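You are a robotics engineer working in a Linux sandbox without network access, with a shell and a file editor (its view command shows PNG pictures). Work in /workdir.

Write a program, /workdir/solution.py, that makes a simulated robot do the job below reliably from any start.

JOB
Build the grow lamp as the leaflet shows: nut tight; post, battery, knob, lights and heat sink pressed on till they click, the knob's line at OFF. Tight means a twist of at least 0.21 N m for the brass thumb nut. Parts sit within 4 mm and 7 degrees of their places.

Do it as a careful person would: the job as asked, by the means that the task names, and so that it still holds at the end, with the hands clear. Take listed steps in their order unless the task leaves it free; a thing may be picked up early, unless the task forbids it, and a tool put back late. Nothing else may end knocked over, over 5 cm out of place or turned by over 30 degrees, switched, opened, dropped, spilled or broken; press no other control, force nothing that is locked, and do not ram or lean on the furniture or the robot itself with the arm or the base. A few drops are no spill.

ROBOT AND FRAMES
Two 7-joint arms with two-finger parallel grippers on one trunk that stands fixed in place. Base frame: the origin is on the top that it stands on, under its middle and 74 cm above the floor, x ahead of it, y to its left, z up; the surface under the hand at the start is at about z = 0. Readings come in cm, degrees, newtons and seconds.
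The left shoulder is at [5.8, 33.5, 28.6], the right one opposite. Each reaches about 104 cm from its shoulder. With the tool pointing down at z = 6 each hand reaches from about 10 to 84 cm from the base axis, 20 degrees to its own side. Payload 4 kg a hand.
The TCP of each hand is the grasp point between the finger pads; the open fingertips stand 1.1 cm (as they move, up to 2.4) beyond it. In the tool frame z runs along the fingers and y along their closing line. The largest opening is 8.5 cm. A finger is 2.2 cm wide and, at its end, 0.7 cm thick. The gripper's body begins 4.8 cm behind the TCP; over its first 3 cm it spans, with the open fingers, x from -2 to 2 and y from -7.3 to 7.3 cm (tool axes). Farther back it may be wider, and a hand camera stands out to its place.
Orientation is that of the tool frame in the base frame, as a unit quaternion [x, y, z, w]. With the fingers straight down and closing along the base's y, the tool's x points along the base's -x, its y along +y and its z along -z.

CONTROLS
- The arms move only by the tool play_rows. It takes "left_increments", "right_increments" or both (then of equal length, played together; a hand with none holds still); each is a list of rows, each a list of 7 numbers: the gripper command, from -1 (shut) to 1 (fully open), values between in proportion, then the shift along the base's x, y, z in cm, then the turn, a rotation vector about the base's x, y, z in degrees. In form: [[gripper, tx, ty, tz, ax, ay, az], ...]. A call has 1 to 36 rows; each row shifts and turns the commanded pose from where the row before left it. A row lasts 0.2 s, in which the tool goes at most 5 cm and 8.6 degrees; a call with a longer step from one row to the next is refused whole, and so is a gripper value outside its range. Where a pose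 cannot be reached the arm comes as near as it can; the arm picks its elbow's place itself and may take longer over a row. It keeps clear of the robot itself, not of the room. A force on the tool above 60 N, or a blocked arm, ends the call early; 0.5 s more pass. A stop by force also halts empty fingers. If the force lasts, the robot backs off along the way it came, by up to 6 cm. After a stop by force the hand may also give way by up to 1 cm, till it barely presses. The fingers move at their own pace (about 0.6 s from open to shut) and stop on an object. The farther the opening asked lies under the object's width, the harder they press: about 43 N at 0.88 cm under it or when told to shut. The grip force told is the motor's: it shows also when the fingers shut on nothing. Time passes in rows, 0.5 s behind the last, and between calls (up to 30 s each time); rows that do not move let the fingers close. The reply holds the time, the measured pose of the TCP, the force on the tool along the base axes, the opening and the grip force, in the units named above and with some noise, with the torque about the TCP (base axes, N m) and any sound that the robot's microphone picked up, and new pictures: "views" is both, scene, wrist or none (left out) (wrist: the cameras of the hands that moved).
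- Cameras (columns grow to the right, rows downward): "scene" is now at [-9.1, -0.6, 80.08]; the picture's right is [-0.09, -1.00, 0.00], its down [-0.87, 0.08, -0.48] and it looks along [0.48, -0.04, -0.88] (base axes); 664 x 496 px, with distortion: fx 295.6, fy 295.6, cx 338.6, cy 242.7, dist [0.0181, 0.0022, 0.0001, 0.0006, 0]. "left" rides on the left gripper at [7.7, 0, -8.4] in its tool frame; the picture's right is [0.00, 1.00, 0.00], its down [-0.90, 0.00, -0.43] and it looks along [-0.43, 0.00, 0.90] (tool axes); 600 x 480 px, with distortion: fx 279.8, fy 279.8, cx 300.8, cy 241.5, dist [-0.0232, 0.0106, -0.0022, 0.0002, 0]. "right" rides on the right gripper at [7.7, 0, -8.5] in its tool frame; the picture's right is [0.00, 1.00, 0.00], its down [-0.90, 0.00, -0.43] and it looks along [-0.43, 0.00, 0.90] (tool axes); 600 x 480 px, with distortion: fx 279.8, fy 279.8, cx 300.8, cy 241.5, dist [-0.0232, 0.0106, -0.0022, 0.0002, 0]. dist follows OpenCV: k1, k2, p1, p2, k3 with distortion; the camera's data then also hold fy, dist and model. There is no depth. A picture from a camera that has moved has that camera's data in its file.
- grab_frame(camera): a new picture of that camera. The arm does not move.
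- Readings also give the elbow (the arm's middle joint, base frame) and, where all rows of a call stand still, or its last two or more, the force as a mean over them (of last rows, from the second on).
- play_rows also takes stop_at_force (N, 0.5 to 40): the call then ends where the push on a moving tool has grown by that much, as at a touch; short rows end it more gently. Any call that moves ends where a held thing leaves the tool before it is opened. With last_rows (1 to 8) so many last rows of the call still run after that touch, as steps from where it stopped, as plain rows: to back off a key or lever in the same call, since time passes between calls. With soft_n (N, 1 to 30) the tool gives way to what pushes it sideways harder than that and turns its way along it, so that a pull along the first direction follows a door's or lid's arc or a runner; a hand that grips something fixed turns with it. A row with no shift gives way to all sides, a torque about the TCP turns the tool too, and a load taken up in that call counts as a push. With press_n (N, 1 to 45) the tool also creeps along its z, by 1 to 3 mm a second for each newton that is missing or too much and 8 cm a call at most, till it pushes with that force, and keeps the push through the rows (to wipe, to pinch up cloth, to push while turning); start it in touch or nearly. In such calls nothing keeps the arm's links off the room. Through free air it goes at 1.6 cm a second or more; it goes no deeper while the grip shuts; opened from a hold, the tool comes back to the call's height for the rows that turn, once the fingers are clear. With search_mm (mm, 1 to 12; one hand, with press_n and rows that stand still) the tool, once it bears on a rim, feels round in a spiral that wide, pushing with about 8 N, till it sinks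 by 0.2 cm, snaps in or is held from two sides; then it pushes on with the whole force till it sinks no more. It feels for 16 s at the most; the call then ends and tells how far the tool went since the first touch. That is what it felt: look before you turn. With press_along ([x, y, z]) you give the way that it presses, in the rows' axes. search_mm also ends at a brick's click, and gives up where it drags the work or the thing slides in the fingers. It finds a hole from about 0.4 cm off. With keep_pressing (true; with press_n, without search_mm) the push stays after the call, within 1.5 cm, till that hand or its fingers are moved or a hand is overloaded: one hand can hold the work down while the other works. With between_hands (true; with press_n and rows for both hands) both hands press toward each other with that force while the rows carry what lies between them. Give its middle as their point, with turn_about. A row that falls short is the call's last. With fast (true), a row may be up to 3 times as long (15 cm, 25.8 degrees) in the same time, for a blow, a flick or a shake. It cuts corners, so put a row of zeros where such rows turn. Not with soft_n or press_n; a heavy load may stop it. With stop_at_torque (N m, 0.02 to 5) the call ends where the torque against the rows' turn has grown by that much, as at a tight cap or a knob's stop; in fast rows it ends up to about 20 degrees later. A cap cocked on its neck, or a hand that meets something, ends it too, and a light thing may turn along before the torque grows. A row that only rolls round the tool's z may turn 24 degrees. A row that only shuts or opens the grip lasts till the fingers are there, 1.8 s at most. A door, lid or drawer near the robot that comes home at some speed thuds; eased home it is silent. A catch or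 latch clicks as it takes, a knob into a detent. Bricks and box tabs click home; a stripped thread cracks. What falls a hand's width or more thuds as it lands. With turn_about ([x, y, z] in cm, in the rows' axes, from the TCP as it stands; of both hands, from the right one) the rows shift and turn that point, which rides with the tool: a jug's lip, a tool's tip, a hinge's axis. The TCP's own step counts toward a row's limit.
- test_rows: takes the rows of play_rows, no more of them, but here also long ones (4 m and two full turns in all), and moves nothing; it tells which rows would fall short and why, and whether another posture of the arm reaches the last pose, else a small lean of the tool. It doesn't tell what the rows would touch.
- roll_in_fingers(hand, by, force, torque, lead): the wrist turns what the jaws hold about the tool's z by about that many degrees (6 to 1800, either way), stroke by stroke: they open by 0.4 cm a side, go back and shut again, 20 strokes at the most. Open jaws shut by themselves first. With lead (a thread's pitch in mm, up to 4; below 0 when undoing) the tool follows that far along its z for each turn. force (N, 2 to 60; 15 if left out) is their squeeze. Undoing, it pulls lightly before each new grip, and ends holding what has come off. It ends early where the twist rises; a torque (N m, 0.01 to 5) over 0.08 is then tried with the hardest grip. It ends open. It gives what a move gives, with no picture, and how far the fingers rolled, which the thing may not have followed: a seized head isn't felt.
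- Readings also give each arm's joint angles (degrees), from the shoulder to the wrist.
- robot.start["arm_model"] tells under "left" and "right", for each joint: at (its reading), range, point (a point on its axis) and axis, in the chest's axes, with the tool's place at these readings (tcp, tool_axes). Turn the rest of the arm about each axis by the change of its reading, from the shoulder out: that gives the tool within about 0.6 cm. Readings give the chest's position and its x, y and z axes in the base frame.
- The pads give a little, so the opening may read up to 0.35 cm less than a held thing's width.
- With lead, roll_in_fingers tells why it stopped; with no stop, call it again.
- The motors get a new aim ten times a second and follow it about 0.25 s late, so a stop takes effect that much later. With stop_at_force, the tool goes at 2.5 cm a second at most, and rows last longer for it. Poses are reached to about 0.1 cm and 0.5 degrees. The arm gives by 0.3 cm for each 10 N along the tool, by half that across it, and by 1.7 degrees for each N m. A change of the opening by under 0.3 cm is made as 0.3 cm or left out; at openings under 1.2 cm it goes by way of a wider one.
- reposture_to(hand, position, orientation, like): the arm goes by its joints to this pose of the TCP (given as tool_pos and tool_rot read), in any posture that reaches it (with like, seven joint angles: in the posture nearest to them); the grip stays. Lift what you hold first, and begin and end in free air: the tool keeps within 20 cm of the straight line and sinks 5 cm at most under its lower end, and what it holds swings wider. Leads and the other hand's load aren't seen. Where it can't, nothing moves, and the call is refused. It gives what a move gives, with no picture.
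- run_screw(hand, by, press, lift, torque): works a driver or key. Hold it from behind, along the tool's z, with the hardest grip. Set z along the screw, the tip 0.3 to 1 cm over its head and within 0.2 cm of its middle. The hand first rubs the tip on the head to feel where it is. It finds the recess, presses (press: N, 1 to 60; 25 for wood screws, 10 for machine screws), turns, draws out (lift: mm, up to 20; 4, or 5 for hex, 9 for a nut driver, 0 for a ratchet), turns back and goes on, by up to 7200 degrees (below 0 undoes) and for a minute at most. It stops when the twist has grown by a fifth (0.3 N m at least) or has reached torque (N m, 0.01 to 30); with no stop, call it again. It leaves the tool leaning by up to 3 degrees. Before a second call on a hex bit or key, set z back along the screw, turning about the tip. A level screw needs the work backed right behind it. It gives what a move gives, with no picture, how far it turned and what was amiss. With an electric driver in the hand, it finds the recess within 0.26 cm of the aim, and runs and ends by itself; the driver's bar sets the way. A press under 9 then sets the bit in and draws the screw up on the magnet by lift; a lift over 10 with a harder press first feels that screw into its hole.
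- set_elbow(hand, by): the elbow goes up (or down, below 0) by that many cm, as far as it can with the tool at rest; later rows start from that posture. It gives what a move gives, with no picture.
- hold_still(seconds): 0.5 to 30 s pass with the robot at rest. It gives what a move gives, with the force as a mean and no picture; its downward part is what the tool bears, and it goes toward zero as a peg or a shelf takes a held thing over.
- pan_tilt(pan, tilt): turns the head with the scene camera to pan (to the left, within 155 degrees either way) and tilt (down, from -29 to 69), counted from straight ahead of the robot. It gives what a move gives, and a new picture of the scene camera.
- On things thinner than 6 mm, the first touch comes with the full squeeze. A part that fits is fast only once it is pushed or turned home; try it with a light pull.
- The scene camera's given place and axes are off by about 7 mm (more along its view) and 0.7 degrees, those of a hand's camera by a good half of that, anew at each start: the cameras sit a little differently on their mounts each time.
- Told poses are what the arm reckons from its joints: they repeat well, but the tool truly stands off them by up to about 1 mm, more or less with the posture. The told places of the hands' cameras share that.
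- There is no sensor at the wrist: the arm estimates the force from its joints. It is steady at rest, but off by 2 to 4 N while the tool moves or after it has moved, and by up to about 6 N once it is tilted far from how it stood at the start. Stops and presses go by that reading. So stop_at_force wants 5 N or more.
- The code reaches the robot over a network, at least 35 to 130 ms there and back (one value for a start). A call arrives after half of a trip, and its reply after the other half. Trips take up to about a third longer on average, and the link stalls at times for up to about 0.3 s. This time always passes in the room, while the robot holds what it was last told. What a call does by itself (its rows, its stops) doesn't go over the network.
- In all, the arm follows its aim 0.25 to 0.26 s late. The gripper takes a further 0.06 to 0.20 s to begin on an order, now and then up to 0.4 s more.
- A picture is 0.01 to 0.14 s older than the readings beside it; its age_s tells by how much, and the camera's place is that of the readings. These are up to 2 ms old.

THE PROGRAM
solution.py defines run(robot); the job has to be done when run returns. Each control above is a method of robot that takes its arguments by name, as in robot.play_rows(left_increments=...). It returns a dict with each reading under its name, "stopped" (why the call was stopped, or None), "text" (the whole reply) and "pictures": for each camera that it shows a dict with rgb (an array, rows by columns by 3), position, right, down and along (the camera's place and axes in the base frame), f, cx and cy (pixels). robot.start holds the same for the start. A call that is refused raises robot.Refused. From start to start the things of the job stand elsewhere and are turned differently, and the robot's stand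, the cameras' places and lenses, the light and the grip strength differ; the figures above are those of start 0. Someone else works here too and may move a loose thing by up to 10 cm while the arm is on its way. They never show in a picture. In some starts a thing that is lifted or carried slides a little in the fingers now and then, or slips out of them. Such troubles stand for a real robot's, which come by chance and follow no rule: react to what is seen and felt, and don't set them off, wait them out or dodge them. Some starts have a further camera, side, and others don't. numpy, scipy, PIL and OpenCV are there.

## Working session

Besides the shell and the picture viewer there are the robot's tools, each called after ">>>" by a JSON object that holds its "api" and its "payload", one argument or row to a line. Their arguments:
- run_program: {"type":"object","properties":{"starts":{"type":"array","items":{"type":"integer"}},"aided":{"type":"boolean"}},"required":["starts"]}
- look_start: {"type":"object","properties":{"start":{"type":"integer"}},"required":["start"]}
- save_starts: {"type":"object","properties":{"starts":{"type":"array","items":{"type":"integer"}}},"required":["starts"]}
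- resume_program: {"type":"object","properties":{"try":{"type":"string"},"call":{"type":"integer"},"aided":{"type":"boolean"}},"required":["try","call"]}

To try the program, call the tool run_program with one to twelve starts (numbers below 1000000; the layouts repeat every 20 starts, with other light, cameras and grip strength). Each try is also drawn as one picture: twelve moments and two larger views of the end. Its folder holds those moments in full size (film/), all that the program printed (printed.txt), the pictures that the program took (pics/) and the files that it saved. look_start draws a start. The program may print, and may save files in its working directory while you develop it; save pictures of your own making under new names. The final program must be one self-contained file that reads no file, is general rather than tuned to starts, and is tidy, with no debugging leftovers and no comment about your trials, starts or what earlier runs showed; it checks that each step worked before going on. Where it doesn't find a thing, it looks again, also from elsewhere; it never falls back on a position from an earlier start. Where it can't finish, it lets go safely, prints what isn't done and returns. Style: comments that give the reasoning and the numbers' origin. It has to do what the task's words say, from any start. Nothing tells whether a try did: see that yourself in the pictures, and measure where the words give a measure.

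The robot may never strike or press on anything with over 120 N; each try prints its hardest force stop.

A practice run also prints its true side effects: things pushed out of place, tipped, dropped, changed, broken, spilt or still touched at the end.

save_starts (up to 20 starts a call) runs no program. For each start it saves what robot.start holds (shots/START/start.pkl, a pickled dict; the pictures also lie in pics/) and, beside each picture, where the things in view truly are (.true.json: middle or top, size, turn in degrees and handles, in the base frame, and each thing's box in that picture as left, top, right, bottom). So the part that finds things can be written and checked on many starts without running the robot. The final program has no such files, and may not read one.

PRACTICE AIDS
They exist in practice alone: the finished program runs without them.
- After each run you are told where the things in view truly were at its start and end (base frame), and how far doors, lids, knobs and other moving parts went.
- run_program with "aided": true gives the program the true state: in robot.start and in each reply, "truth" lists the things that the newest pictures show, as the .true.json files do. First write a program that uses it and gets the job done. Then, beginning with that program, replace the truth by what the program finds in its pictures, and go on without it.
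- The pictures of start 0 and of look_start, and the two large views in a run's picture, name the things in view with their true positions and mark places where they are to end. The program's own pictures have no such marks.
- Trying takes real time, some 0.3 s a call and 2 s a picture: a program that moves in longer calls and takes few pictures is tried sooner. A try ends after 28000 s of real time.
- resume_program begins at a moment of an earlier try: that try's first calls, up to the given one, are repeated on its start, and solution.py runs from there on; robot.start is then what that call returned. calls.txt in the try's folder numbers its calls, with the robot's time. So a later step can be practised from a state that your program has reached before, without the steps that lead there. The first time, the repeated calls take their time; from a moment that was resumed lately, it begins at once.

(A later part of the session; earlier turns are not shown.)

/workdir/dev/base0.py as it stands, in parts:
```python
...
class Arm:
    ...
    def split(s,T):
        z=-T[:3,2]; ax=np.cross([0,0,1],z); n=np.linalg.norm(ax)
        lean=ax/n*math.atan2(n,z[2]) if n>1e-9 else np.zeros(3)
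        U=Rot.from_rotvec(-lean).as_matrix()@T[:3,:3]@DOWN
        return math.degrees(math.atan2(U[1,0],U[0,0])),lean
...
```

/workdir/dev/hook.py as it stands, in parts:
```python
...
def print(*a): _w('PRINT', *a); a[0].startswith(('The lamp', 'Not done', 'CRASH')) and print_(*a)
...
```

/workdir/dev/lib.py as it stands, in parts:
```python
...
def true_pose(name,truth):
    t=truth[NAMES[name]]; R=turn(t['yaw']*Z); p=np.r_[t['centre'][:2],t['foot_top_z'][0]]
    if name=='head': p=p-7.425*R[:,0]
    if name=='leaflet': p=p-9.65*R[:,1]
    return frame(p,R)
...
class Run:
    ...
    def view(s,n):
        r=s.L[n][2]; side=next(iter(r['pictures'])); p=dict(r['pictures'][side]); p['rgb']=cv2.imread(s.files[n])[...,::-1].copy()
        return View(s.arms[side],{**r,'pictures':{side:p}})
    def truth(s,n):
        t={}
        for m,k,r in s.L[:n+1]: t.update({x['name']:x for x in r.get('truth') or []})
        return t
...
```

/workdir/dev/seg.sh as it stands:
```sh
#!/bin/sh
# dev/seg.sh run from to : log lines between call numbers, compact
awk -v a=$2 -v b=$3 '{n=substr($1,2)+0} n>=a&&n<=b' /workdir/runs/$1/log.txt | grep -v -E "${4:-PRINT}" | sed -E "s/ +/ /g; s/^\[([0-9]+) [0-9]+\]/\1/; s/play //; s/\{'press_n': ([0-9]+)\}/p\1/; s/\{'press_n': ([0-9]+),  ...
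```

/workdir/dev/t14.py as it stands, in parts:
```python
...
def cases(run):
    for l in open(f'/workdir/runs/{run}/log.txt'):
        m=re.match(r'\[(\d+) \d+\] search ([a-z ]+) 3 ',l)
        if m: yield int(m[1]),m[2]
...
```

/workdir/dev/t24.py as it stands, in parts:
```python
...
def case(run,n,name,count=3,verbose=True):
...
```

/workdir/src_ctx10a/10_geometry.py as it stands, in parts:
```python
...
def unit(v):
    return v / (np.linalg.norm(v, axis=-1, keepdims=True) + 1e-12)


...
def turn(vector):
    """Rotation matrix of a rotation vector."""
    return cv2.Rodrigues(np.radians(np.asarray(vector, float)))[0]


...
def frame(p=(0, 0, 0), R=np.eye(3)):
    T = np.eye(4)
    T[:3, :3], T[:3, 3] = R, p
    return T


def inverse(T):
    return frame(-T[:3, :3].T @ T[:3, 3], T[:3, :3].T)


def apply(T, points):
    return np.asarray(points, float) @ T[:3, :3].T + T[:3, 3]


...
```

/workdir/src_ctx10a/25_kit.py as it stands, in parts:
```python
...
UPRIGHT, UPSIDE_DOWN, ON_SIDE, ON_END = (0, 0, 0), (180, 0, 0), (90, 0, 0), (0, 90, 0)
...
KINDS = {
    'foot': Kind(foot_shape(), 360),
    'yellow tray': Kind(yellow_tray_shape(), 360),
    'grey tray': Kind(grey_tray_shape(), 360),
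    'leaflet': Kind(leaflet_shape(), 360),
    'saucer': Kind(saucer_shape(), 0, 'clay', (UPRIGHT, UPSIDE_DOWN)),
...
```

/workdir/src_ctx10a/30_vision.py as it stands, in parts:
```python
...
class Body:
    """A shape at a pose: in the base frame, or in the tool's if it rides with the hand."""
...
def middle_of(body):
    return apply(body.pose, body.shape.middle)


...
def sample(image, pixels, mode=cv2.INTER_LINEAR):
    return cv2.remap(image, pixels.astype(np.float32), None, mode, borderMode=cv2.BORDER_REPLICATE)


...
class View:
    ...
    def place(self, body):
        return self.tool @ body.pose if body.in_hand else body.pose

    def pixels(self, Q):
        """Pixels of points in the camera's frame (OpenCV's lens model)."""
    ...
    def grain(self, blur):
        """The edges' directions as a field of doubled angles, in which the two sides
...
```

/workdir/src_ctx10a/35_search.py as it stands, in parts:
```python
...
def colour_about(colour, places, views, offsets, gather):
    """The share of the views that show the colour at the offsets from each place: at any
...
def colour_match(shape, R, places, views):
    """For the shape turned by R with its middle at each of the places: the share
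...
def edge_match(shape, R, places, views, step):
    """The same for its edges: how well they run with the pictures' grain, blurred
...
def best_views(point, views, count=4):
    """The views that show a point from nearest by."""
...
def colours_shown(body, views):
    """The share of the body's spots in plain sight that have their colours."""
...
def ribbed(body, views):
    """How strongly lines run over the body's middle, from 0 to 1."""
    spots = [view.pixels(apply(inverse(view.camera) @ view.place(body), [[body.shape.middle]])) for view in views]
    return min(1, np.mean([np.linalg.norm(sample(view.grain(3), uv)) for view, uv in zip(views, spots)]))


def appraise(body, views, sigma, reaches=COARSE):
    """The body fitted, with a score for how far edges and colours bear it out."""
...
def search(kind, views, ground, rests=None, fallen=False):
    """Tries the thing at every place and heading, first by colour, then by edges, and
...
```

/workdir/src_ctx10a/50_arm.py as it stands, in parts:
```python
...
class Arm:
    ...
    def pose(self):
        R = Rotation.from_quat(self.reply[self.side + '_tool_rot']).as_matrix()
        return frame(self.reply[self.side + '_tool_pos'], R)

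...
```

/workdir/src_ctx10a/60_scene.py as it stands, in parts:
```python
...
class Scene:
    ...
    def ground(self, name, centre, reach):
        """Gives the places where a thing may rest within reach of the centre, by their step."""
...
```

```bash
cd /workdir; grep -n "white light" runs/032_start45/log.txt | cut -c1-210 | head -50
```

```text
1:[0 0] DROPS {'red light': 0.8664331108669152, 'white light': 0.3085238494620906, 'spacer': 0.34308090890503995, 'x': 0}
20:[33 86] search white light 14 [ 32.67 -36.82   1.3 ] y0.9 t0.1 s0.87 | [ 32.65 -36.86   2.19] y-0.5 t180.0 s0.56 T[32.6, -36.8, 1.5] y115 t0
227:[294 873] == PLAN white light right direct cost 2.1 slant 0 open 4.4
228:[297 886]   follow white light 1 ok [ 32.73 -36.85   1.48] y0.9 t0.0 s0.86 T[32.6, -36.8, 1.5] y115 t0
229:[299 889]   follow white light 1 ok [ 32.72 -36.83   1.46] y1.1 t0.0 s0.81 T[32.6, -36.8, 1.5] y115 t0
230:[299 889]   follow white light 2 ok [ 32.72 -36.83   1.45] y1.2 t0.0 s0.86 T[32.6, -36.8, 1.5] y115 t0
232:[305 896] INJECTED again white light [ 38.19 -28.05   9.83]
234:[305 896] PRINT white light: it slipped out of the fingers
235:[312 911] search white light 3 [ 47.8  -23.17   1.42] y0.6 t0.0 s0.60 | [ 48.31 -23.03   1.57] y-79.9 t59.0 s0.44 T[47.7, -23.2, 1.7] y-15 t90
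236:[312 911] == PLAN white light right direct cost 1.4 slant 0 open 4.4
237:[314 925]   follow white light 1 ok [ 47.92 -23.25   1.5 ] y0.6 t0.0 s0.60 T[47.7, -23.2, 1.7] y-15 t90
238:[316 928]   follow white light 1 ok [ 47.91 -23.24   1.5 ] y0.7 t0.0 s0.53 T[47.7, -23.2, 1.7] y-15 t90
239:[316 928]   follow white light 2 ok [ 47.92 -23.24   1.5 ] y0.8 t0.0 s0.57 T[47.7, -23.2, 1.7] y-15 t90
266:[351 1001]   follow white light 1 ok [33.75 -1.73 15.18] y-169.2 t0.0 s0.56 T[33.6, -1.4, 16.1] y-158 t70
269:[351 1001] PRINT white light: it is not fast
278:[362 1018]   follow white light 1 ok [33.69 -1.75 15.18] y-169.2 t0.0 s0.56 T[33.6, -1.4, 16.1] y-157 t70
281:[362 1018] PRINT white light: it is not fast
282:[362 1018] == PLAN white light left direct cost 1.5 slant 0 open 4.4
283:[365 1033]   follow white light 1 ok [33.83 -2.11 16.21] y-169.2 t8.1 s0.73 T[33.6, -1.4, 16.1] y-157 t70
284:[365 1033] again white light T[33.6, -1.4, 16.1] y-157 t70 cpu 155 mb 404
285:[365 1033] == PLAN white light right direct cost 1.6 slant 2 open 4.4
286:[368 1048]   follow white light 1 ok [33.76 -1.7  16.2 ] y-168.9 t8.1 s0.46 T[33.6, -1.4, 16.1] y-157 t70
287:[370 1051]   follow white light 1 ok [33.64 -1.36 15.92] y-169.6 t16.6 s0.51 T[33.6, -1.4, 16.1] y-157 t70
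288:[370 1051]   follow white light 2 ok [33.66 -1.4  15.9 ] y-168.5 t16.6 s0.54 T[33.6, -1.4, 16.1] y-157 t70
307:[396 1096]   follow white light 1 ok [33.96 -1.35 15.19] y11.2 t0.0 s0.53 T[33.9, -1.6, 15.8] y29 t45
310:[396 1096] PRINT white light: it is not fast
317:[407 1114]   follow white light 1 ok [34.02 -1.38 15.18] y11.2 t0.0 s0.51 T[34.0, -1.6, 15.8] y29 t44
320:[407 1114] PRINT white light: it is not fast
321:[407 1114] == PLAN white light left direct cost 1.5 slant 0 open 4.4
322:[410 1128]   follow white light 1 ok [33.93 -1.24 15.19] y11.3 t0.0 s0.47 T[34.0, -1.6, 15.8] y29 t44
323:[412 1131]   follow white light 1 FAIL [33.93 -1.17 15.19] y11.3 t0.0 s0.41 T[34.0, -1.6, 15.8] y29 t44
325:[421 1149]   follow white light 3 ok [33.96 -1.36 15.2 ] y11.3 t0.0 s0.53 T[34.0, -1.6, 15.8] y29 t44
327:[421 1149] PRINT white light: it is not between the fingers
336:[432 1167]   follow white light 1 ok [34.18 -1.17 16.02] y11.0 t8.5 s0.77 T[34.0, -1.6, 15.8] y29 t43
338:[438 1179]   follow white light 3 ok [33.97 -1.42 15.34] y11.2 t1.5 s0.54 T[34.0, -1.6, 15.8] y29 t43
341:[438 1179] PRINT white light: it is not fast
348:[449 1197]   follow white light 1 ok [33.79 -1.46 15.72] y10.9 t4.5 s0.62 T[34.0, -1.6, 15.8] y29 t42
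350:[455 1210]   follow white light 3 ok [34.02 -1.39 15.69] y10.8 t0.0 s0.48 T[34.0, -1.6, 15.8] y29 t42
352:[455 1210] PRINT white light: it does not sit in its seat
353:[455 1210] == PLAN white light right direct cost 1.2 slant 0 open 4.4
354:[458 1225]   follow white light 1 ok [34.03 -1.49 15.69] y10.8 t0.0 s0.56 T[34.0, -1.6, 15.8] y29 t42
355:[460 1228]   follow white light 1 ok [34.1  -1.66 15.69] y10.9 t0.0 s0.45 T[34.0, -1.6, 15.8] y29 t42
356:[460 1228]   follow white light 2 ok [34.06 -1.58 15.67] y10.9 t0.0 s0.44 T[34.0, -1.6, 15.8] y29 t42
373:[485 1270]   follow white light 1 ok [33.95 -1.74 15.18] y-168.6 t0.0 s0.62 T[33.9, -1.4, 15.8] y-148 t43
376:[485 1270] PRINT white light: it is not fast
385:[496 1288]   follow white light 1 ok [33.97 -1.71 15.18] y-168.7 t0.0 s0.64 T[33.9, -1.4, 15.8] y-148 t43
388:[496 1288] PRINT white light: it is not fast
389:[496 1288] == PLAN white light left direct cost 2.5 slant 0 open 4.4
390:[499 1305]   follow white light 1 ok [34.   -1.71 15.18] y-168.7 t0.0 s0.59 T[33.9, -1.4, 15.8] y-148 t43
391:[501 1308]   follow white light 1 ok [34.03 -1.79 15.18] y-168.7 t0.0 s0.44 T[33.9, -1.4, 15.8] y-148 t43
```

```bash
cd /workdir/dev; cat t31.py; cat t7.py | head -40; cat > t32.py <<'E'
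"""t32.py RUN:n:name ... crops around the true place"""
from t7 import *
ims=[]
for a in sys.argv[1:]:
    run,n,name=a.split(':'); n=int(n); R=Run(run); t=R.truth(n)[NAMES[name]]
    for k in sorted(k for k in R.files if k<=n)[-3:]:
        v=R.view(k); Q=apply(inverse(v.camera),t['centre']); uv=v.pixels(Q); r=(KINDS[name].shape.radius+1.5)*v.lens['f']/Q[2]
        im=cv2.getRectSubPix(v.lens['rgb'][...,::-1].copy(),(int(2*r),int(2*r)),tuple(map(float,uv)))
        ims.append(cv2.resize((255*(im/255)**.7).astype(np.uint8),(330,330),interpolation=cv2.INTER_CUBIC))
cv2.imwrite('/workdir/view/a.png',np.vstack([np.hstack(ims[i:i+3]) for i in range(0,len(ims),3)]))
E
python3 t32.py "032_start41:380:heat sink" "032_start45:312:white light" "032_start45:316:white light"
```

```text
"""t31.py case... : crops round fallen parts with the fit"""
from t24 import *
ims=[]
for idx in sys.argv[1:]:
    run,n,name,count=CASES[int(idx)]
    b,st,views=case(run,n,name,count,verbose=True); c=np.array(Run(run).truth(n)[NAMES[name]]['centre']); v=best_views(c,views,1)[0]
    uv=v.pixels(apply(inverse(v.camera),c)); h=max(60,KINDS[name].shape.radius*12); uv=np.clip(uv,h,[600-h,480-h]); box=np.r_[uv-h,uv+h].astype(int)
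    ims.append(cv2.resize(overlay(v,[b.scene.things[name]] if name in('head','heat sink') else [],400,box=box),(400,400)))
ims+=[0*ims[0]]*(-len(ims)%3)
cv2.imwrite('/workdir/view/a.png',np.vstack([np.hstack(ims[i:i+3]) for i in range(0,len(ims),3)]))
"""detour planning on true scenes: t7.py layout part [rest]"""
from t5 import *
def setup(k,part):
    arms,sc=scene_of(k); b=Builder.__new__(Builder); b.arms=arms; b.scene=sc; b.failed=[]; b.parked=set(); b.detours=0
    for st in STEPS:
        if st.part==part: return b,st
        sc.put(st.part,Body(KINDS[st.part].shape,sc.seat(st))); sc.built.append(st.part)
def chain(b,st):
    out=[]
    for i in range(4):
        t=time.time()
        try: p,direct=b.choose(st)
        except Setback as e: out.append(str(e)); break
        body=b.scene.things[st.part]; tip=apply(p.grasp,(0,0,fingertip(p.hold.width)))-p.hold.middle
        out.append(f"{p.arm.side[0]} sl{slant(body.pose@p.grasp):.0f}>{slant(p.goal@p.grasp):.0f} c{p.cost:.1f} d{tip@p.grasp[:3,2]:.2f} s{tip@p.grasp[:3,0]:.1f} to{apply(p.goal,body.shape.middle).round(0)} {time.time()-t:.0f}s")
        if direct: break
        g=Body(body.shape,p.goal); b.scene.put(st.part,settled(g) if p.goal[2,2]>.8 else g)
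    return ' | '.join(out)
def lay(b,st,rest,yaw,at=None):
    body=b.scene.things[st.part]; sh=body.shape; R=turn(yaw*Z)@turn(rest); m=middle_of(body) if at is None else np.array(at,float); m[2]=b.scene.floor(m[None])[0]
    b.scene.put(st.part,Body(sh,frame(m-R@sh.middle-((sh.corners-sh.middle)@R[2]).min()*Z,R)))
if __name__=='__main__':
    for k,part,ax in ((4,'red light',[-0.07,1,0]),(15,'white light',[.35,-.94,0])):
        b,st=setup(k,part); lay(b,st,ON_SIDE,heading(ax)+90); print(k,part,b.scene.things[part].pose[:3,2],chain(b,st),flush=True)
    for k,part,rest,yaw,at in ((4,'nut',UPSIDE_DOWN,0,None),(0,'nut',UPSIDE_DOWN,0,None),(5,'nut',ON_SIDE,30,None),(1,'knob',UPSIDE_DOWN,0,None),(2,'knob',ON_SIDE,70,None),(3,'blue light',UPSIDE_DOWN,0,(22,-15,0)),(6,'heat sink',UPSIDE_DOWN,80,None),(7,'head',UPSIDE_DOWN,90,None),(8,'post',(88,0,0),90,(30,12,0)),(9,'spacer',ON_SIDE,10,(20,10,0)),(10,'battery',ON_SIDE,40,None)):
        b,st=setup(k,part); lay(b,st,rest,yaw,at); print(k,part,rest,chain(b,st),flush=True)
```

View /workdir/view/a.png

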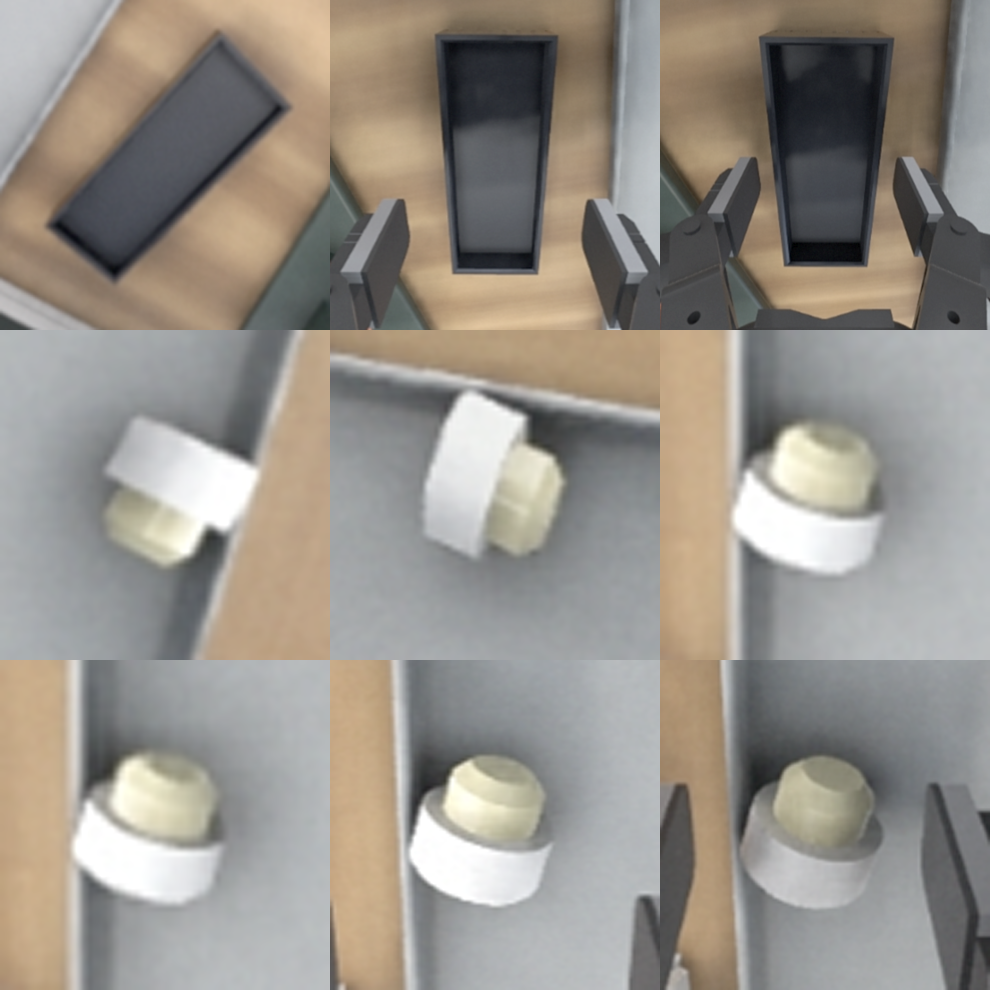

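```bash
cd /workdir/dev; cat > t33.py <<'E'
"""ribbed measure of the sink in logged follows"""
from t7 import *
runs=sorted(glob.glob('/workdir/runs/03[12]_start*'))+sorted(glob.glob('/workdir/runs/02[17]_start*'))
def ribs(body,view):
    T=inverse(view.camera)@view.place(body); P=np.array([[x,y,2.0] for x in (-4,-2,0,2,4) for y in (-1,0,1)]); P=P if view.place(body)[2,2]>0 else P*[1,1,0]
    Q=apply(T,P); uv=view.pixels(Q); d=unit(view.pixels(Q+.3*T[:3,0])-uv); g=sample(view.grain(3),uv[None])[0]
    run=g[:,0]*(d[:,0]**2-d[:,1]**2)+g[:,1]*2*d[:,0]*d[:,1]
    return f'{np.median(run):.2f}/{ribbed(body,[view]):.2f}@{Q[7,2]:.0f}'
for d in runs:
    try: R=Run(os.path.basename(d))
    except Exception as e: continue
    t=R.truth(33).get(NAMES['heat sink'])
    if not t: continue
    b=Body(KINDS['heat sink'].shape,true_pose('heat sink',R.truth(33))); vs=best_views(middle_of(b),[R.view(k) for k in sorted(R.files)[:14]],4)
    out=[ribs(b,v) for v in vs]+['|']
    for r in [r for r in R.R if r['name']=='heat sink' and r['kind']=='follow' and r['pose'][2,3]<5][:4]:
        tt=R.truth(r['n'])[NAMES['heat sink']]['tilt']
        if r['n'] in R.files: out.append(f't{tt}:'+ribs(Body(b.shape,r['pose']),R.view(r['n'])))
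    if '032_start41' in d:
        b=Body(b.shape,[r for r in R.R if r['n']==378][0]['pose']); out+=['far']+[ribs(b,R.view(k)) for k in sorted(k for k in R.files if k<=375)[-3:]]
    print(os.path.basename(d)[:3],d.split('start')[1],*out,flush=True)
E
timeout 550 python3 t33.py 2>&1 | cut -c1-220
```

```text
031 104 1.63/1.00@30 1.43/1.00@37 1.27/1.00@37 1.50/1.00@30 | t0:0.93/0.89@15 t0:0.90/0.56@12 t0:0.90/0.56@12
031 124 1.64/1.00@30 1.21/1.00@36 1.41/1.00@36 1.48/1.00@29 | t0:1.13/0.85@15 t0:1.07/0.24@11 t0:1.08/0.25@11
031 144 1.61/1.00@31 1.26/1.00@38 1.42/1.00@38 1.53/1.00@30 | t0:0.99/0.71@16 t0:1.02/0.65@12 t0:1.00/0.66@12
031 164 1.63/1.00@30 1.27/1.00@37 1.48/1.00@37 1.45/1.00@31 | t0:1.15/1.00@14 t0:1.06/0.38@11 t0:1.06/0.39@11
031 50 1.51/1.00@28 1.05/1.00@32 0.76/0.91@41 1.28/1.00@47 | t0:0.88/0.62@15 t0:0.84/0.43@12 t0:0.84/0.43@12
031 55 1.54/1.00@28 1.23/1.00@33 1.21/1.00@40 1.29/1.00@44 | t0:1.01/0.61@15 t0:0.89/0.44@12 t0:0.90/0.44@12
031 56 1.72/1.00@31 1.47/1.00@37 1.49/1.00@38 1.59/1.00@31 | t0:1.13/0.59@14 t0:1.09/0.25@10 t0:1.07/0.26@10
031 63 1.70/1.00@30 1.48/1.00@36 1.44/1.00@39 1.59/1.00@30 | t0:1.21/0.92@15 t0:0.92/0.39@12 t0:0.90/0.39@12
031 64 1.59/1.00@31 1.15/1.00@37 1.32/1.00@37 1.24/1.00@29 | t0:0.85/0.53@15 t0:0.88/0.69@11 t0:0.89/0.71@11
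031 84 1.61/1.00@30 1.17/1.00@37 1.40/1.00@37 1.40/1.00@29 | t0:1.03/0.68@15 t0:1.11/0.58@11 t0:1.11/0.58@11
032 40 1.60/1.00@31 1.41/1.00@34 1.40/1.00@30 1.37/1.00@29 | t0:1.17/0.84@15 t0:1.14/0.65@12 t0:1.14/0.65@12
032 41 1.70/1.00@31 1.45/1.00@36 1.39/1.00@38 1.52/1.00@29 | t0:1.22/1.00@15 t0:1.11/0.47@11 t0:1.11/0.46@11 t180:-0.04/0.08@16 far 0.02/0.06@31 0.05/0.12@31 0.03/0.03@30
032 42 1.61/1.00@28 1.22/1.00@36 1.26/1.00@38 1.58/1.00@32 |
032 43 1.71/1.00@31 1.40/1.00@35 1.35/1.00@39 1.50/1.00@29 |
032 45 1.63/1.00@28 1.38/1.00@32 1.44/1.00@28 1.48/1.00@31 |
032 46 1.71/1.00@31 1.43/1.00@36 1.37/1.00@39 1.60/1.00@29 |
032 48 1.60/1.00@28 1.34/1.00@32 1.45/1.00@29 1.41/1.00@30 | t0:1.22/1.00@15 t0:1.07/0.61@12 t0:1.08/0.60@12
032 51 1.61/1.00@30 1.35/1.00@36 1.41/1.00@38 1.60/1.00@30 |
032 52 1.53/1.00@27 1.47/1.00@33 1.46/1.00@28 1.51/1.00@30 | t0:1.02/0.53@15 t0:0.95/0.64@12 t0:0.95/0.63@12
032 53 1.71/1.00@31 1.43/1.00@36 1.43/1.00@38 1.56/1.00@31 |
021 30 1.62/1.00@28 1.32/1.00@31 1.36/1.00@41 1.23/1.00@46 |
021 31 1.62/1.00@31 1.35/1.00@37 1.44/1.00@39 1.38/1.00@29 |
021 32 1.51/1.00@28 1.48/1.00@33 1.49/1.00@29 1.50/1.00@30 | t0:0.99/0.87@16 t0:0.90/0.57@13 t0:0.90/0.59@13
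021 33 1.54/1.00@30 1.34/1.00@36 1.33/1.00@38 1.48/1.00@32 |
021 34 1.56/1.00@31 1.13/1.00@34 1.41/1.00@41 0.45/0.48@45 |
021 35 1.49/1.00@28 1.17/1.00@33 0.98/1.00@40 1.14/1.00@45 |
021 36 1.71/1.00@31 1.32/1.00@37 1.32/1.00@38 1.51/1.00@31 |
021 37 1.58/1.00@28 1.38/1.00@32 1.48/1.00@28 1.47/1.00@30 |
021 38 1.62/1.00@31 1.47/1.00@36 1.44/1.00@28 1.59/1.00@30 | t0:1.27/0.88@15 t0:1.07/0.11@11 t0:1.07/0.12@11
021 39 1.62/1.00@31 1.47/1.00@35 1.39/1.00@39 1.52/1.00@29 |
027 1003 1.63/1.00@30 1.43/1.00@35 1.36/1.00@39 1.62/1.00@29 | t0:-0.00/0.02@14 t0:1.28/1.00@15 t0:1.02/0.82@11 t0:1.03/0.83@11
027 1018 1.52/1.00@32 1.28/1.00@36 1.47/1.00@30 1.13/1.00@40 | t0:1.16/0.83@16 t0:1.08/0.63@13 t0:1.09/0.64@13
027 1025 1.65/1.00@27 1.41/1.00@31 1.42/1.00@28 1.51/1.00@29 | t0:1.14/0.84@15 t0:0.99/0.50@11 t0:0.99/0.49@11
027 1076 1.67/1.00@30 1.47/1.00@36 1.47/1.00@38 1.57/1.00@31 | t0:1.24/0.91@14 t0:0.97/0.36@10 t0:0.95/0.38@10
027 1093 1.68/1.00@31 1.42/1.00@37 1.42/1.00@39 1.53/1.00@31 | t0:1.07/0.81@16 t0:0.95/0.64@12 t0:0.93/0.63@12
027 24 1.63/1.00@30 1.35/1.00@37 1.49/1.00@37 1.48/1.00@30 | t0:1.26/0.56@15 t0:1.11/0.57@11 t0:1.11/0.57@11
027 36 1.66/1.00@31 1.33/1.00@37 1.33/1.00@38 1.48/1.00@31 | t0:1.02/0.63@15 t0:1.00/0.23@11 t0:1.00/0.23@11
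027 44 1.60/1.00@30 1.35/1.00@37 1.46/1.00@37 1.42/1.00@30 |
027 47 1.71/1.00@31 1.39/1.00@36 1.32/1.00@40 1.50/1.00@29 | t0:1.20/0.90@15 t0:1.04/0.79@11 t0:1.03/0.80@11
027 49 1.67/1.00@31 1.42/1.00@36 1.35/1.00@39 1.55/1.00@29 | t0:1.18/1.00@15 t0:1.09/0.67@11 t0:1.09/0.67@11
```

```bash
cd /workdir/dev; cat > t34.py <<'E'
from t24 import *
run,n,name='032_start45',312,'white light'
b,st,views=case(run,n,name,3,verbose=True); t=Run(run).truth(n)[NAMES[name]]; print(t)
sh=KINDS[name].shape; c=np.array(t['centre'])
for yaw in range(0,360,30):
    R=turn(yaw*Z)@turn(ON_SIDE); B=Body(sh,frame(c-R@sh.middle,R)); f=appraise(B,views,[.4,.4,.1,3,3,8])
    print(yaw,colour_match(sh,R,c[None],views),edge_match(sh,R,c[None],views,.35),_b(f) if 0 else (middle_of(f),f.pose[:3,2],round(f.score,2)),round(colours_shown(f,views),2))
P=b.scene.ground(name,c,1)(.35); print(len(P),P[:,2].min(),P[:,2].max())
star=0.85*np.vstack([0*X,np.eye(3),-np.eye(3)]); print(colour_about('white',P+1.1*Z,views,star,np.max).round(2))
E
python3 t34.py
```

```text
032_start45 white light T [47.7, -23.2, 1.7] 90 | [ 47.8 -23.3   1.6] t90 s0.74 ; [ 47.8 -23.2   1.4] t0 s0.60 ; [ 48.3 -23.    1.6] t59 s0.44
{'name': 'white plug-in light', 'centre': [47.7, -23.2, 1.7], 'size': [2.6, 2.6, 2.2], 'yaw': -15.0, 'tilt': 90, 'foot_top_z': [0.0, 3.4]}
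0 [0.43] [0.12] (array([ 48.08, -23.21,   1.56]), array([-0.04, -1.  , -0.08]), np.float64(0.32)) 0.53
30 [0.55] [0.11] (array([ 47.8 , -22.98,   1.68]), array([ 0.56, -0.83, -0.03]), np.float64(0.27)) 0.54
60 [0.77] [0.08] (array([ 47.71, -22.99,   1.6 ]), array([ 0.86, -0.51, -0.09]), np.float64(0.42)) 0.79
90 [0.63] [0.12] (array([ 47.8 , -23.17,   1.66]), array([ 0.98,  0.18, -0.02]), np.float64(0.38)) 0.8
120 [0.61] [0.15] (array([ 47.65, -23.2 ,   1.65]), array([0.61, 0.8 , 0.01]), np.float64(0.45)) 0.89
150 [0.86] [0.19] (array([ 47.84, -23.27,   1.62]), array([ 0.26,  0.97, -0.01]), np.float64(0.84)) 0.9
180 [0.85] [0.22] (array([ 47.84, -23.27,   1.61]), array([ 0.24,  0.97, -0.01]), np.float64(0.84)) 0.9
210 [0.83] [0.14] (array([ 47.85, -23.25,   1.61]), array([0.2 , 0.98, 0.01]), np.float64(0.82)) 0.9
240 [0.64] [0.09] (array([ 47.64, -23.31,   1.71]), array([-0.9 ,  0.43, -0.04]), np.float64(0.35)) 0.82
270 [0.48] [0.21] (array([ 47.99, -23.09,   1.71]), array([-0.99, -0.09, -0.08]), np.float64(0.36)) 0.66
300 [0.39] [0.17] (array([ 47.98, -23.06,   1.7 ]), array([-0.95, -0.32, -0.05]), np.float64(0.34)) 0.6
330 [0.39] [0.17] (array([ 47.47, -23.09,   1.57]), array([-0.33, -0.94, -0.11]), np.float64(0.38)) 0.59
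24 0.4 0.4
[0.94 0.92 0.93 0.94 0.94 0.94 0.94 0.94 0.94 0.94 0.94 0.94 0.94 0.94 0.94 0.94 0.94 0.94 0.94 0.94 0.94 0.94 0.94 0.94]
```

```bash
cd /workdir/dev; ls; grep -l "_REPLAY\|resume" *.py; head -50 resume.py 2>/dev/null; cat ed.py
```

```text
ba.py
base0.py
calls.py
drop.py
e1.py
ed.py
err.py
exp.py
exp2.py
final.py
hook.py
ins.py
lib.py
m1.py
m2.py
m3.py
m4.py
m5.py
m6.py
m7.py
meas.py
montage.py
res.py
s3.py
seg.sh
show.py
solution_033.py
sum.sh
survey.py
t1.py
t10.py
t11.py
t12.py
t13.py
t14.py
t15.py
t16.py
t17.py
t18.py
t19.py
t2.py
t20.py
t21.py
t22.py
t23.py
t24.py
t25.py
t26.py
t27.py
t28.py
t29.py
t3.py
t30.py
t31.py
t32.py
t33.py
t34.py
t4.py
t5.py
t6.py
t7.py
t8.py
t9.py
x.py
hook.py
def _p(f): return '/workdir/'+(f if '.' in f else f'src/{f}.py')
def sub(f,a,b,n=1):
    f=_p(f); s=open(f).read(); assert s.count(a)>=1,(f,a); open(f,'w').write(s.replace(a,b,n))
def between(f,a,b,new):
    f=_p(f); s=open(f).read(); i=s.index(a); j=s.index(b,i+1) if b else len(s); open(f,'w').write(s[:i]+new+s[j:])
```

```bash
cd /workdir/dev; cat res.py; sed -n 1,12p ../runs/032_start43/calls.txt | cut -c1-150; sh seg.sh 032_start43 170 200 | head -20
```

```text
from lib import *
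import collections
D=collections.defaultdict(list)
for d in sorted(sum((glob.glob(f'/workdir/runs/{a}*/log.pkl') for a in sys.argv[1:]),[])):
    tr=Run(d.split('/')[-2]).truth(9999); f=true_pose('foot',tr); P={'foot':f}
    for st in STEPS:
        P[st.part]=P[st.on]@frame(st.seat); t=tr[NAMES[st.part]]
        D[st.part].append((np.array(t['centre'])-apply(P[st.part],KINDS[st.part].shape.middle))@f[:3,:3])
for k,v in D.items(): print(f'{k:12s}',np.mean(v,0),np.std(v,0))
print(tr['lamp foot'])
1 0.8 s play_rows
2 4.6 s reposture_to
3 9.9 s play_rows
4 17.7 s play_rows
5 18.6 s play_rows
6 19.4 s play_rows
7 22.8 s play_rows
8 23.7 s play_rows
9 27.5 s play_rows
10 28.4 s play_rows
11 32.0 s play_rows
12 32.8 s play_rows
170 spacer 1 ok [21.97 32.93 0.8] y-0.1 t0.0 s0.83 T[22.0 33.0 0.8] y-90 t0
170 spacer 2 ok [21.98 32.95 0.81] y-0.0 t0.0 s0.84 T[22.0 33.0 0.8] y-90 t0
174 held [21.99 32.96 1.73] y-0.0 t0.2 s0.76 tool [-0.01 -0. 2.37] T[22.0 33.0 1.8] y-90 t0
176 r {} heard: thud [36.59 1.71 16.37] F [0.2 1.4 -0.4] w 4.16
177 INJECTED again spacer [36.58 1.71 16.31]
177 !! SETBACK in route it slipped out of the fingers
184 search spacer 3 [37.16 -0.48 0.07] y170.1 t104.7 s0.49 | [37.25 -0.34 1.08] y164.6 t90.0 s0.40 T[25.5 13.2 0.4] y-173 t0
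184 !! SETBACK in choose no grip reaches it
184 !! SETBACK in choose no grip reaches it
184 !! SETBACK in choose no grip reaches it
184 !! SETBACK in choose no grip reaches it
184 !! SETBACK in choose no grip reaches it
184 !! SETBACK in choose no grip reaches it
184 !! SETBACK in choose no grip reaches it
184 !! SETBACK in choose no grip reaches it
184 !! SETBACK in choose no grip reaches it
184 !! SETBACK in choose no grip reaches it
184 !! SETBACK in choose no grip reaches it
```

```bash
cd /workdir/dev; cat > t35.py <<'E'
"""where dropped parts came to rest"""
from t7 import *
import re
out=[]
for d in sorted(sum((glob.glob(f'/workdir/runs/{a}_*/log.pkl') for a in sys.argv[1:]),[])):
    run=d.split('/')[-2]; L=pickle.load(open(d,'rb')); txt=open(d[:-3]+'txt').read()
    for m in re.finditer(r'\[(\d+) \d+\] PRINT ([a-z ]+): it slipped',txt):
        n,name=int(m[1]),m[2]; s=re.search(r'\[(\d+) \d+\] search '+name,txt[m.end():])
        if not s: continue
        k=int(s[1]); tr={}; fresh=0
        for i,(mm,kk,r) in enumerate(L[:k+1]):
            for x in r.get('truth') or []:
                tr[x['name']]=x
                if x['name']==NAMES[name]: fresh=i
        t=tr[NAMES[name]]; q=apply(inverse(true_pose('foot',tr)),t['centre']); ds=np.linalg.norm(np.array(t['centre'][:2])-tr[NAMES['saucer']]['centre'][:2])
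        where='SAUCER' if ds<3 and name!='saucer' else 'foot' if abs(q[0])<11.5 and abs(q[1])<7 else ''
        print(run.replace('_start',':'),k,name,t['centre'],t['tilt'],where,'' if fresh>n+2 else 'UNSEEN','' if f'] INJECTED again {name}' in txt[max(0,m.start()-250):m.start()] else 'nat',end=' ; ')
        if fresh>n+2: out.append((run,k,name))
pickle.dump(out,open('/tmp/drops.pkl','wb')); print(len(out))
E
python3 t35.py 020 021 027 031 032
```

```text
020:16 125 post [24.7, 2.8, 8.3] 0    ; 020:17 105 knob [33.9, 12.2, 1.4] 90    ; 020:18 79 battery [19.4, 18.3, 2.4] 13    ; 020:18 167 head [28.8, -12.2, 1.0] 0    ; 020:19 238 blue light [26.3, -15.7, 1.3] 90    ; 020:19 304 white light [30.7, -22.5, 1.5] 0    ; 020:19 343 heat sink [30.6, -12.5, 1.2] 0    ; 020:23 68 saucer [39.4, 13.7, 2.2] 23    ; 020:23 134 knob [22.8, 24.0, 1.3] 0    ; 020:23 305 white light [24.4, -36.4, 1.7] 90    ; 020:26 63 saucer [41.0, 9.2, 1.0] 0    ; 020:26 102 battery [23.9, 7.2, 1.4] 0    ; 020:26 322 heat sink [31.7, -13.8, 2.8] 4 foot   ; 020:28 82 battery [30.7, 17.6, 1.4] 0    ; 020:28 147 post [43.6, 13.0, 4.3] 66    ; 020:29 104 knob [17.3, 23.5, 1.3] 0    ; 020:29 188 spacer [27.4, 24.3, 0.8] 0    ; 020:29 269 blue light [60.5, -26.5, -65.7] 90    ; 021:30 99 knob [47.5, -6.8, 0.9] 0    ; 021:30 236 red light [-115.7, 95.8, -72.7] 90    ; 021:31 147 head [29.1, -21.6, 2.1] 5    ; 021:31 196 spacer [36.3, 12.7, 1.1] 90    ; 021:32 109 knob [42.6, -4.8, 2.1] 0 foot   ; 021:32 154 post [38.0, 23.0, 8.7] 0    ; 021:32 279 blue light [24.4, -7.6, 1.3] 90    ; 021:33 82 battery [28.1, 2.9, 1.4] 0    ; 021:33 251 blue light [23.9, -30.1, 1.5] 1    ; 021:33 302 white light [27.5, -43.6, 1.5] 180    ; 021:34 184 nut [20.3, 12.0, 1.1] 0    ; 021:34 249 blue light [31.2, -42.1, 1.6] 60    ;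 021:35 81 battery [27.7, 3.2, 2.1] 83    ; 021:36 193 battery [18.6, 2.4, 2.3] 27    ; 021:37 105 knob [37.5, 13.8, 0.9] 0    ; 021:37 158 post [46.7, 1.6, 1.2] 88    ; 021:37 282 red light [26.8, -11.5, 1.1] 180    ; 021:38 60 saucer [43.8, 22.2, 2.2] 23    ; 021:38 146 post [34.0, 14.4, 8.3] 0    ; 021:38 246 red light [32.3, -19.2, 1.7] 90    ; 021:39 84 battery [21.5, 12.3, 2.2] 20    ; 021:39 130 knob [19.1, 18.2, 1.3] 0    ; 021:39 181 post [35.5, 11.9, 8.3] 0    ; 027:44 79 battery [14.8, 11.2, 1.4] 180   nat ; 032:40 81 battery [23.3, 16.3, 2.4] 16    ; 032:40 141 post [42.7, 13.2, 2.1] 82    ; 032:40 275 blue light [23.8, 0.3, 2.5] 90 foot   ; 032:40 380 heat sink [19.6, -26.9, 2.1] 13   nat ; 032:41 79 battery [12.1, 18.4, 1.4] 90    ; 032:41 178 head [32.6, -12.9, 1.6] 12    ; 032:41 340 heat sink [38.7, -14.6, 1.2] 180    ; 032:41 357 heat sink [37.9, -16.8, 4.1] 180  UNSEEN nat ; 032:41 375 heat sink [35.5, -14.8, 1.2] 180   nat ; 032:42 66 saucer [46.0, -0.9, 1.0] 0    ; 032:42 181 spacer [42.0, -4.5, 1.1] 90    ; 032:43 184 spacer [25.5, 13.2, 0.4] 0    ; 032:45 158 spacer [29.4, 33.2, 0.8] 0    ; 032:45 229 red light [22.3, -10.6, 1.2] 60    ; 032:45 312 white light [47.7, -23.2, 1.7] 90    ; 032:46 173 spacer [23.2, 16.3, 0.8] 0    ; 032:46 253 red light [25.6, -29.4, 1.6] 60    ; 032:48 89 battery [28.8, 21.7, 2.6] 22    ; 032:48 203 spacer [33.1, 32.4, 0.8] 0    ; 032:48 267 red light [11.3, 6.9, 1.1] 180    ; 032:51 162 head [28.4, -23.7, 2.9] 45    ; 032:52 83 battery [28.2, 18.1, 2.3] 24    ; 032:52 135 knob [48.4, 13.1, 0.9] 0    ; 032:52 312 white light [38.2, -23.6, 1.6] 60    ; 032:53 99 knob [22.5, 12.1, 1.8] 90    ; 032:53 205 spacer [38.0, -0.9, 13.9] 0  UNSEEN  ; 032:53 246 nut [37.8, -9.2, 2.3] 34 foot  nat ; 67
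```

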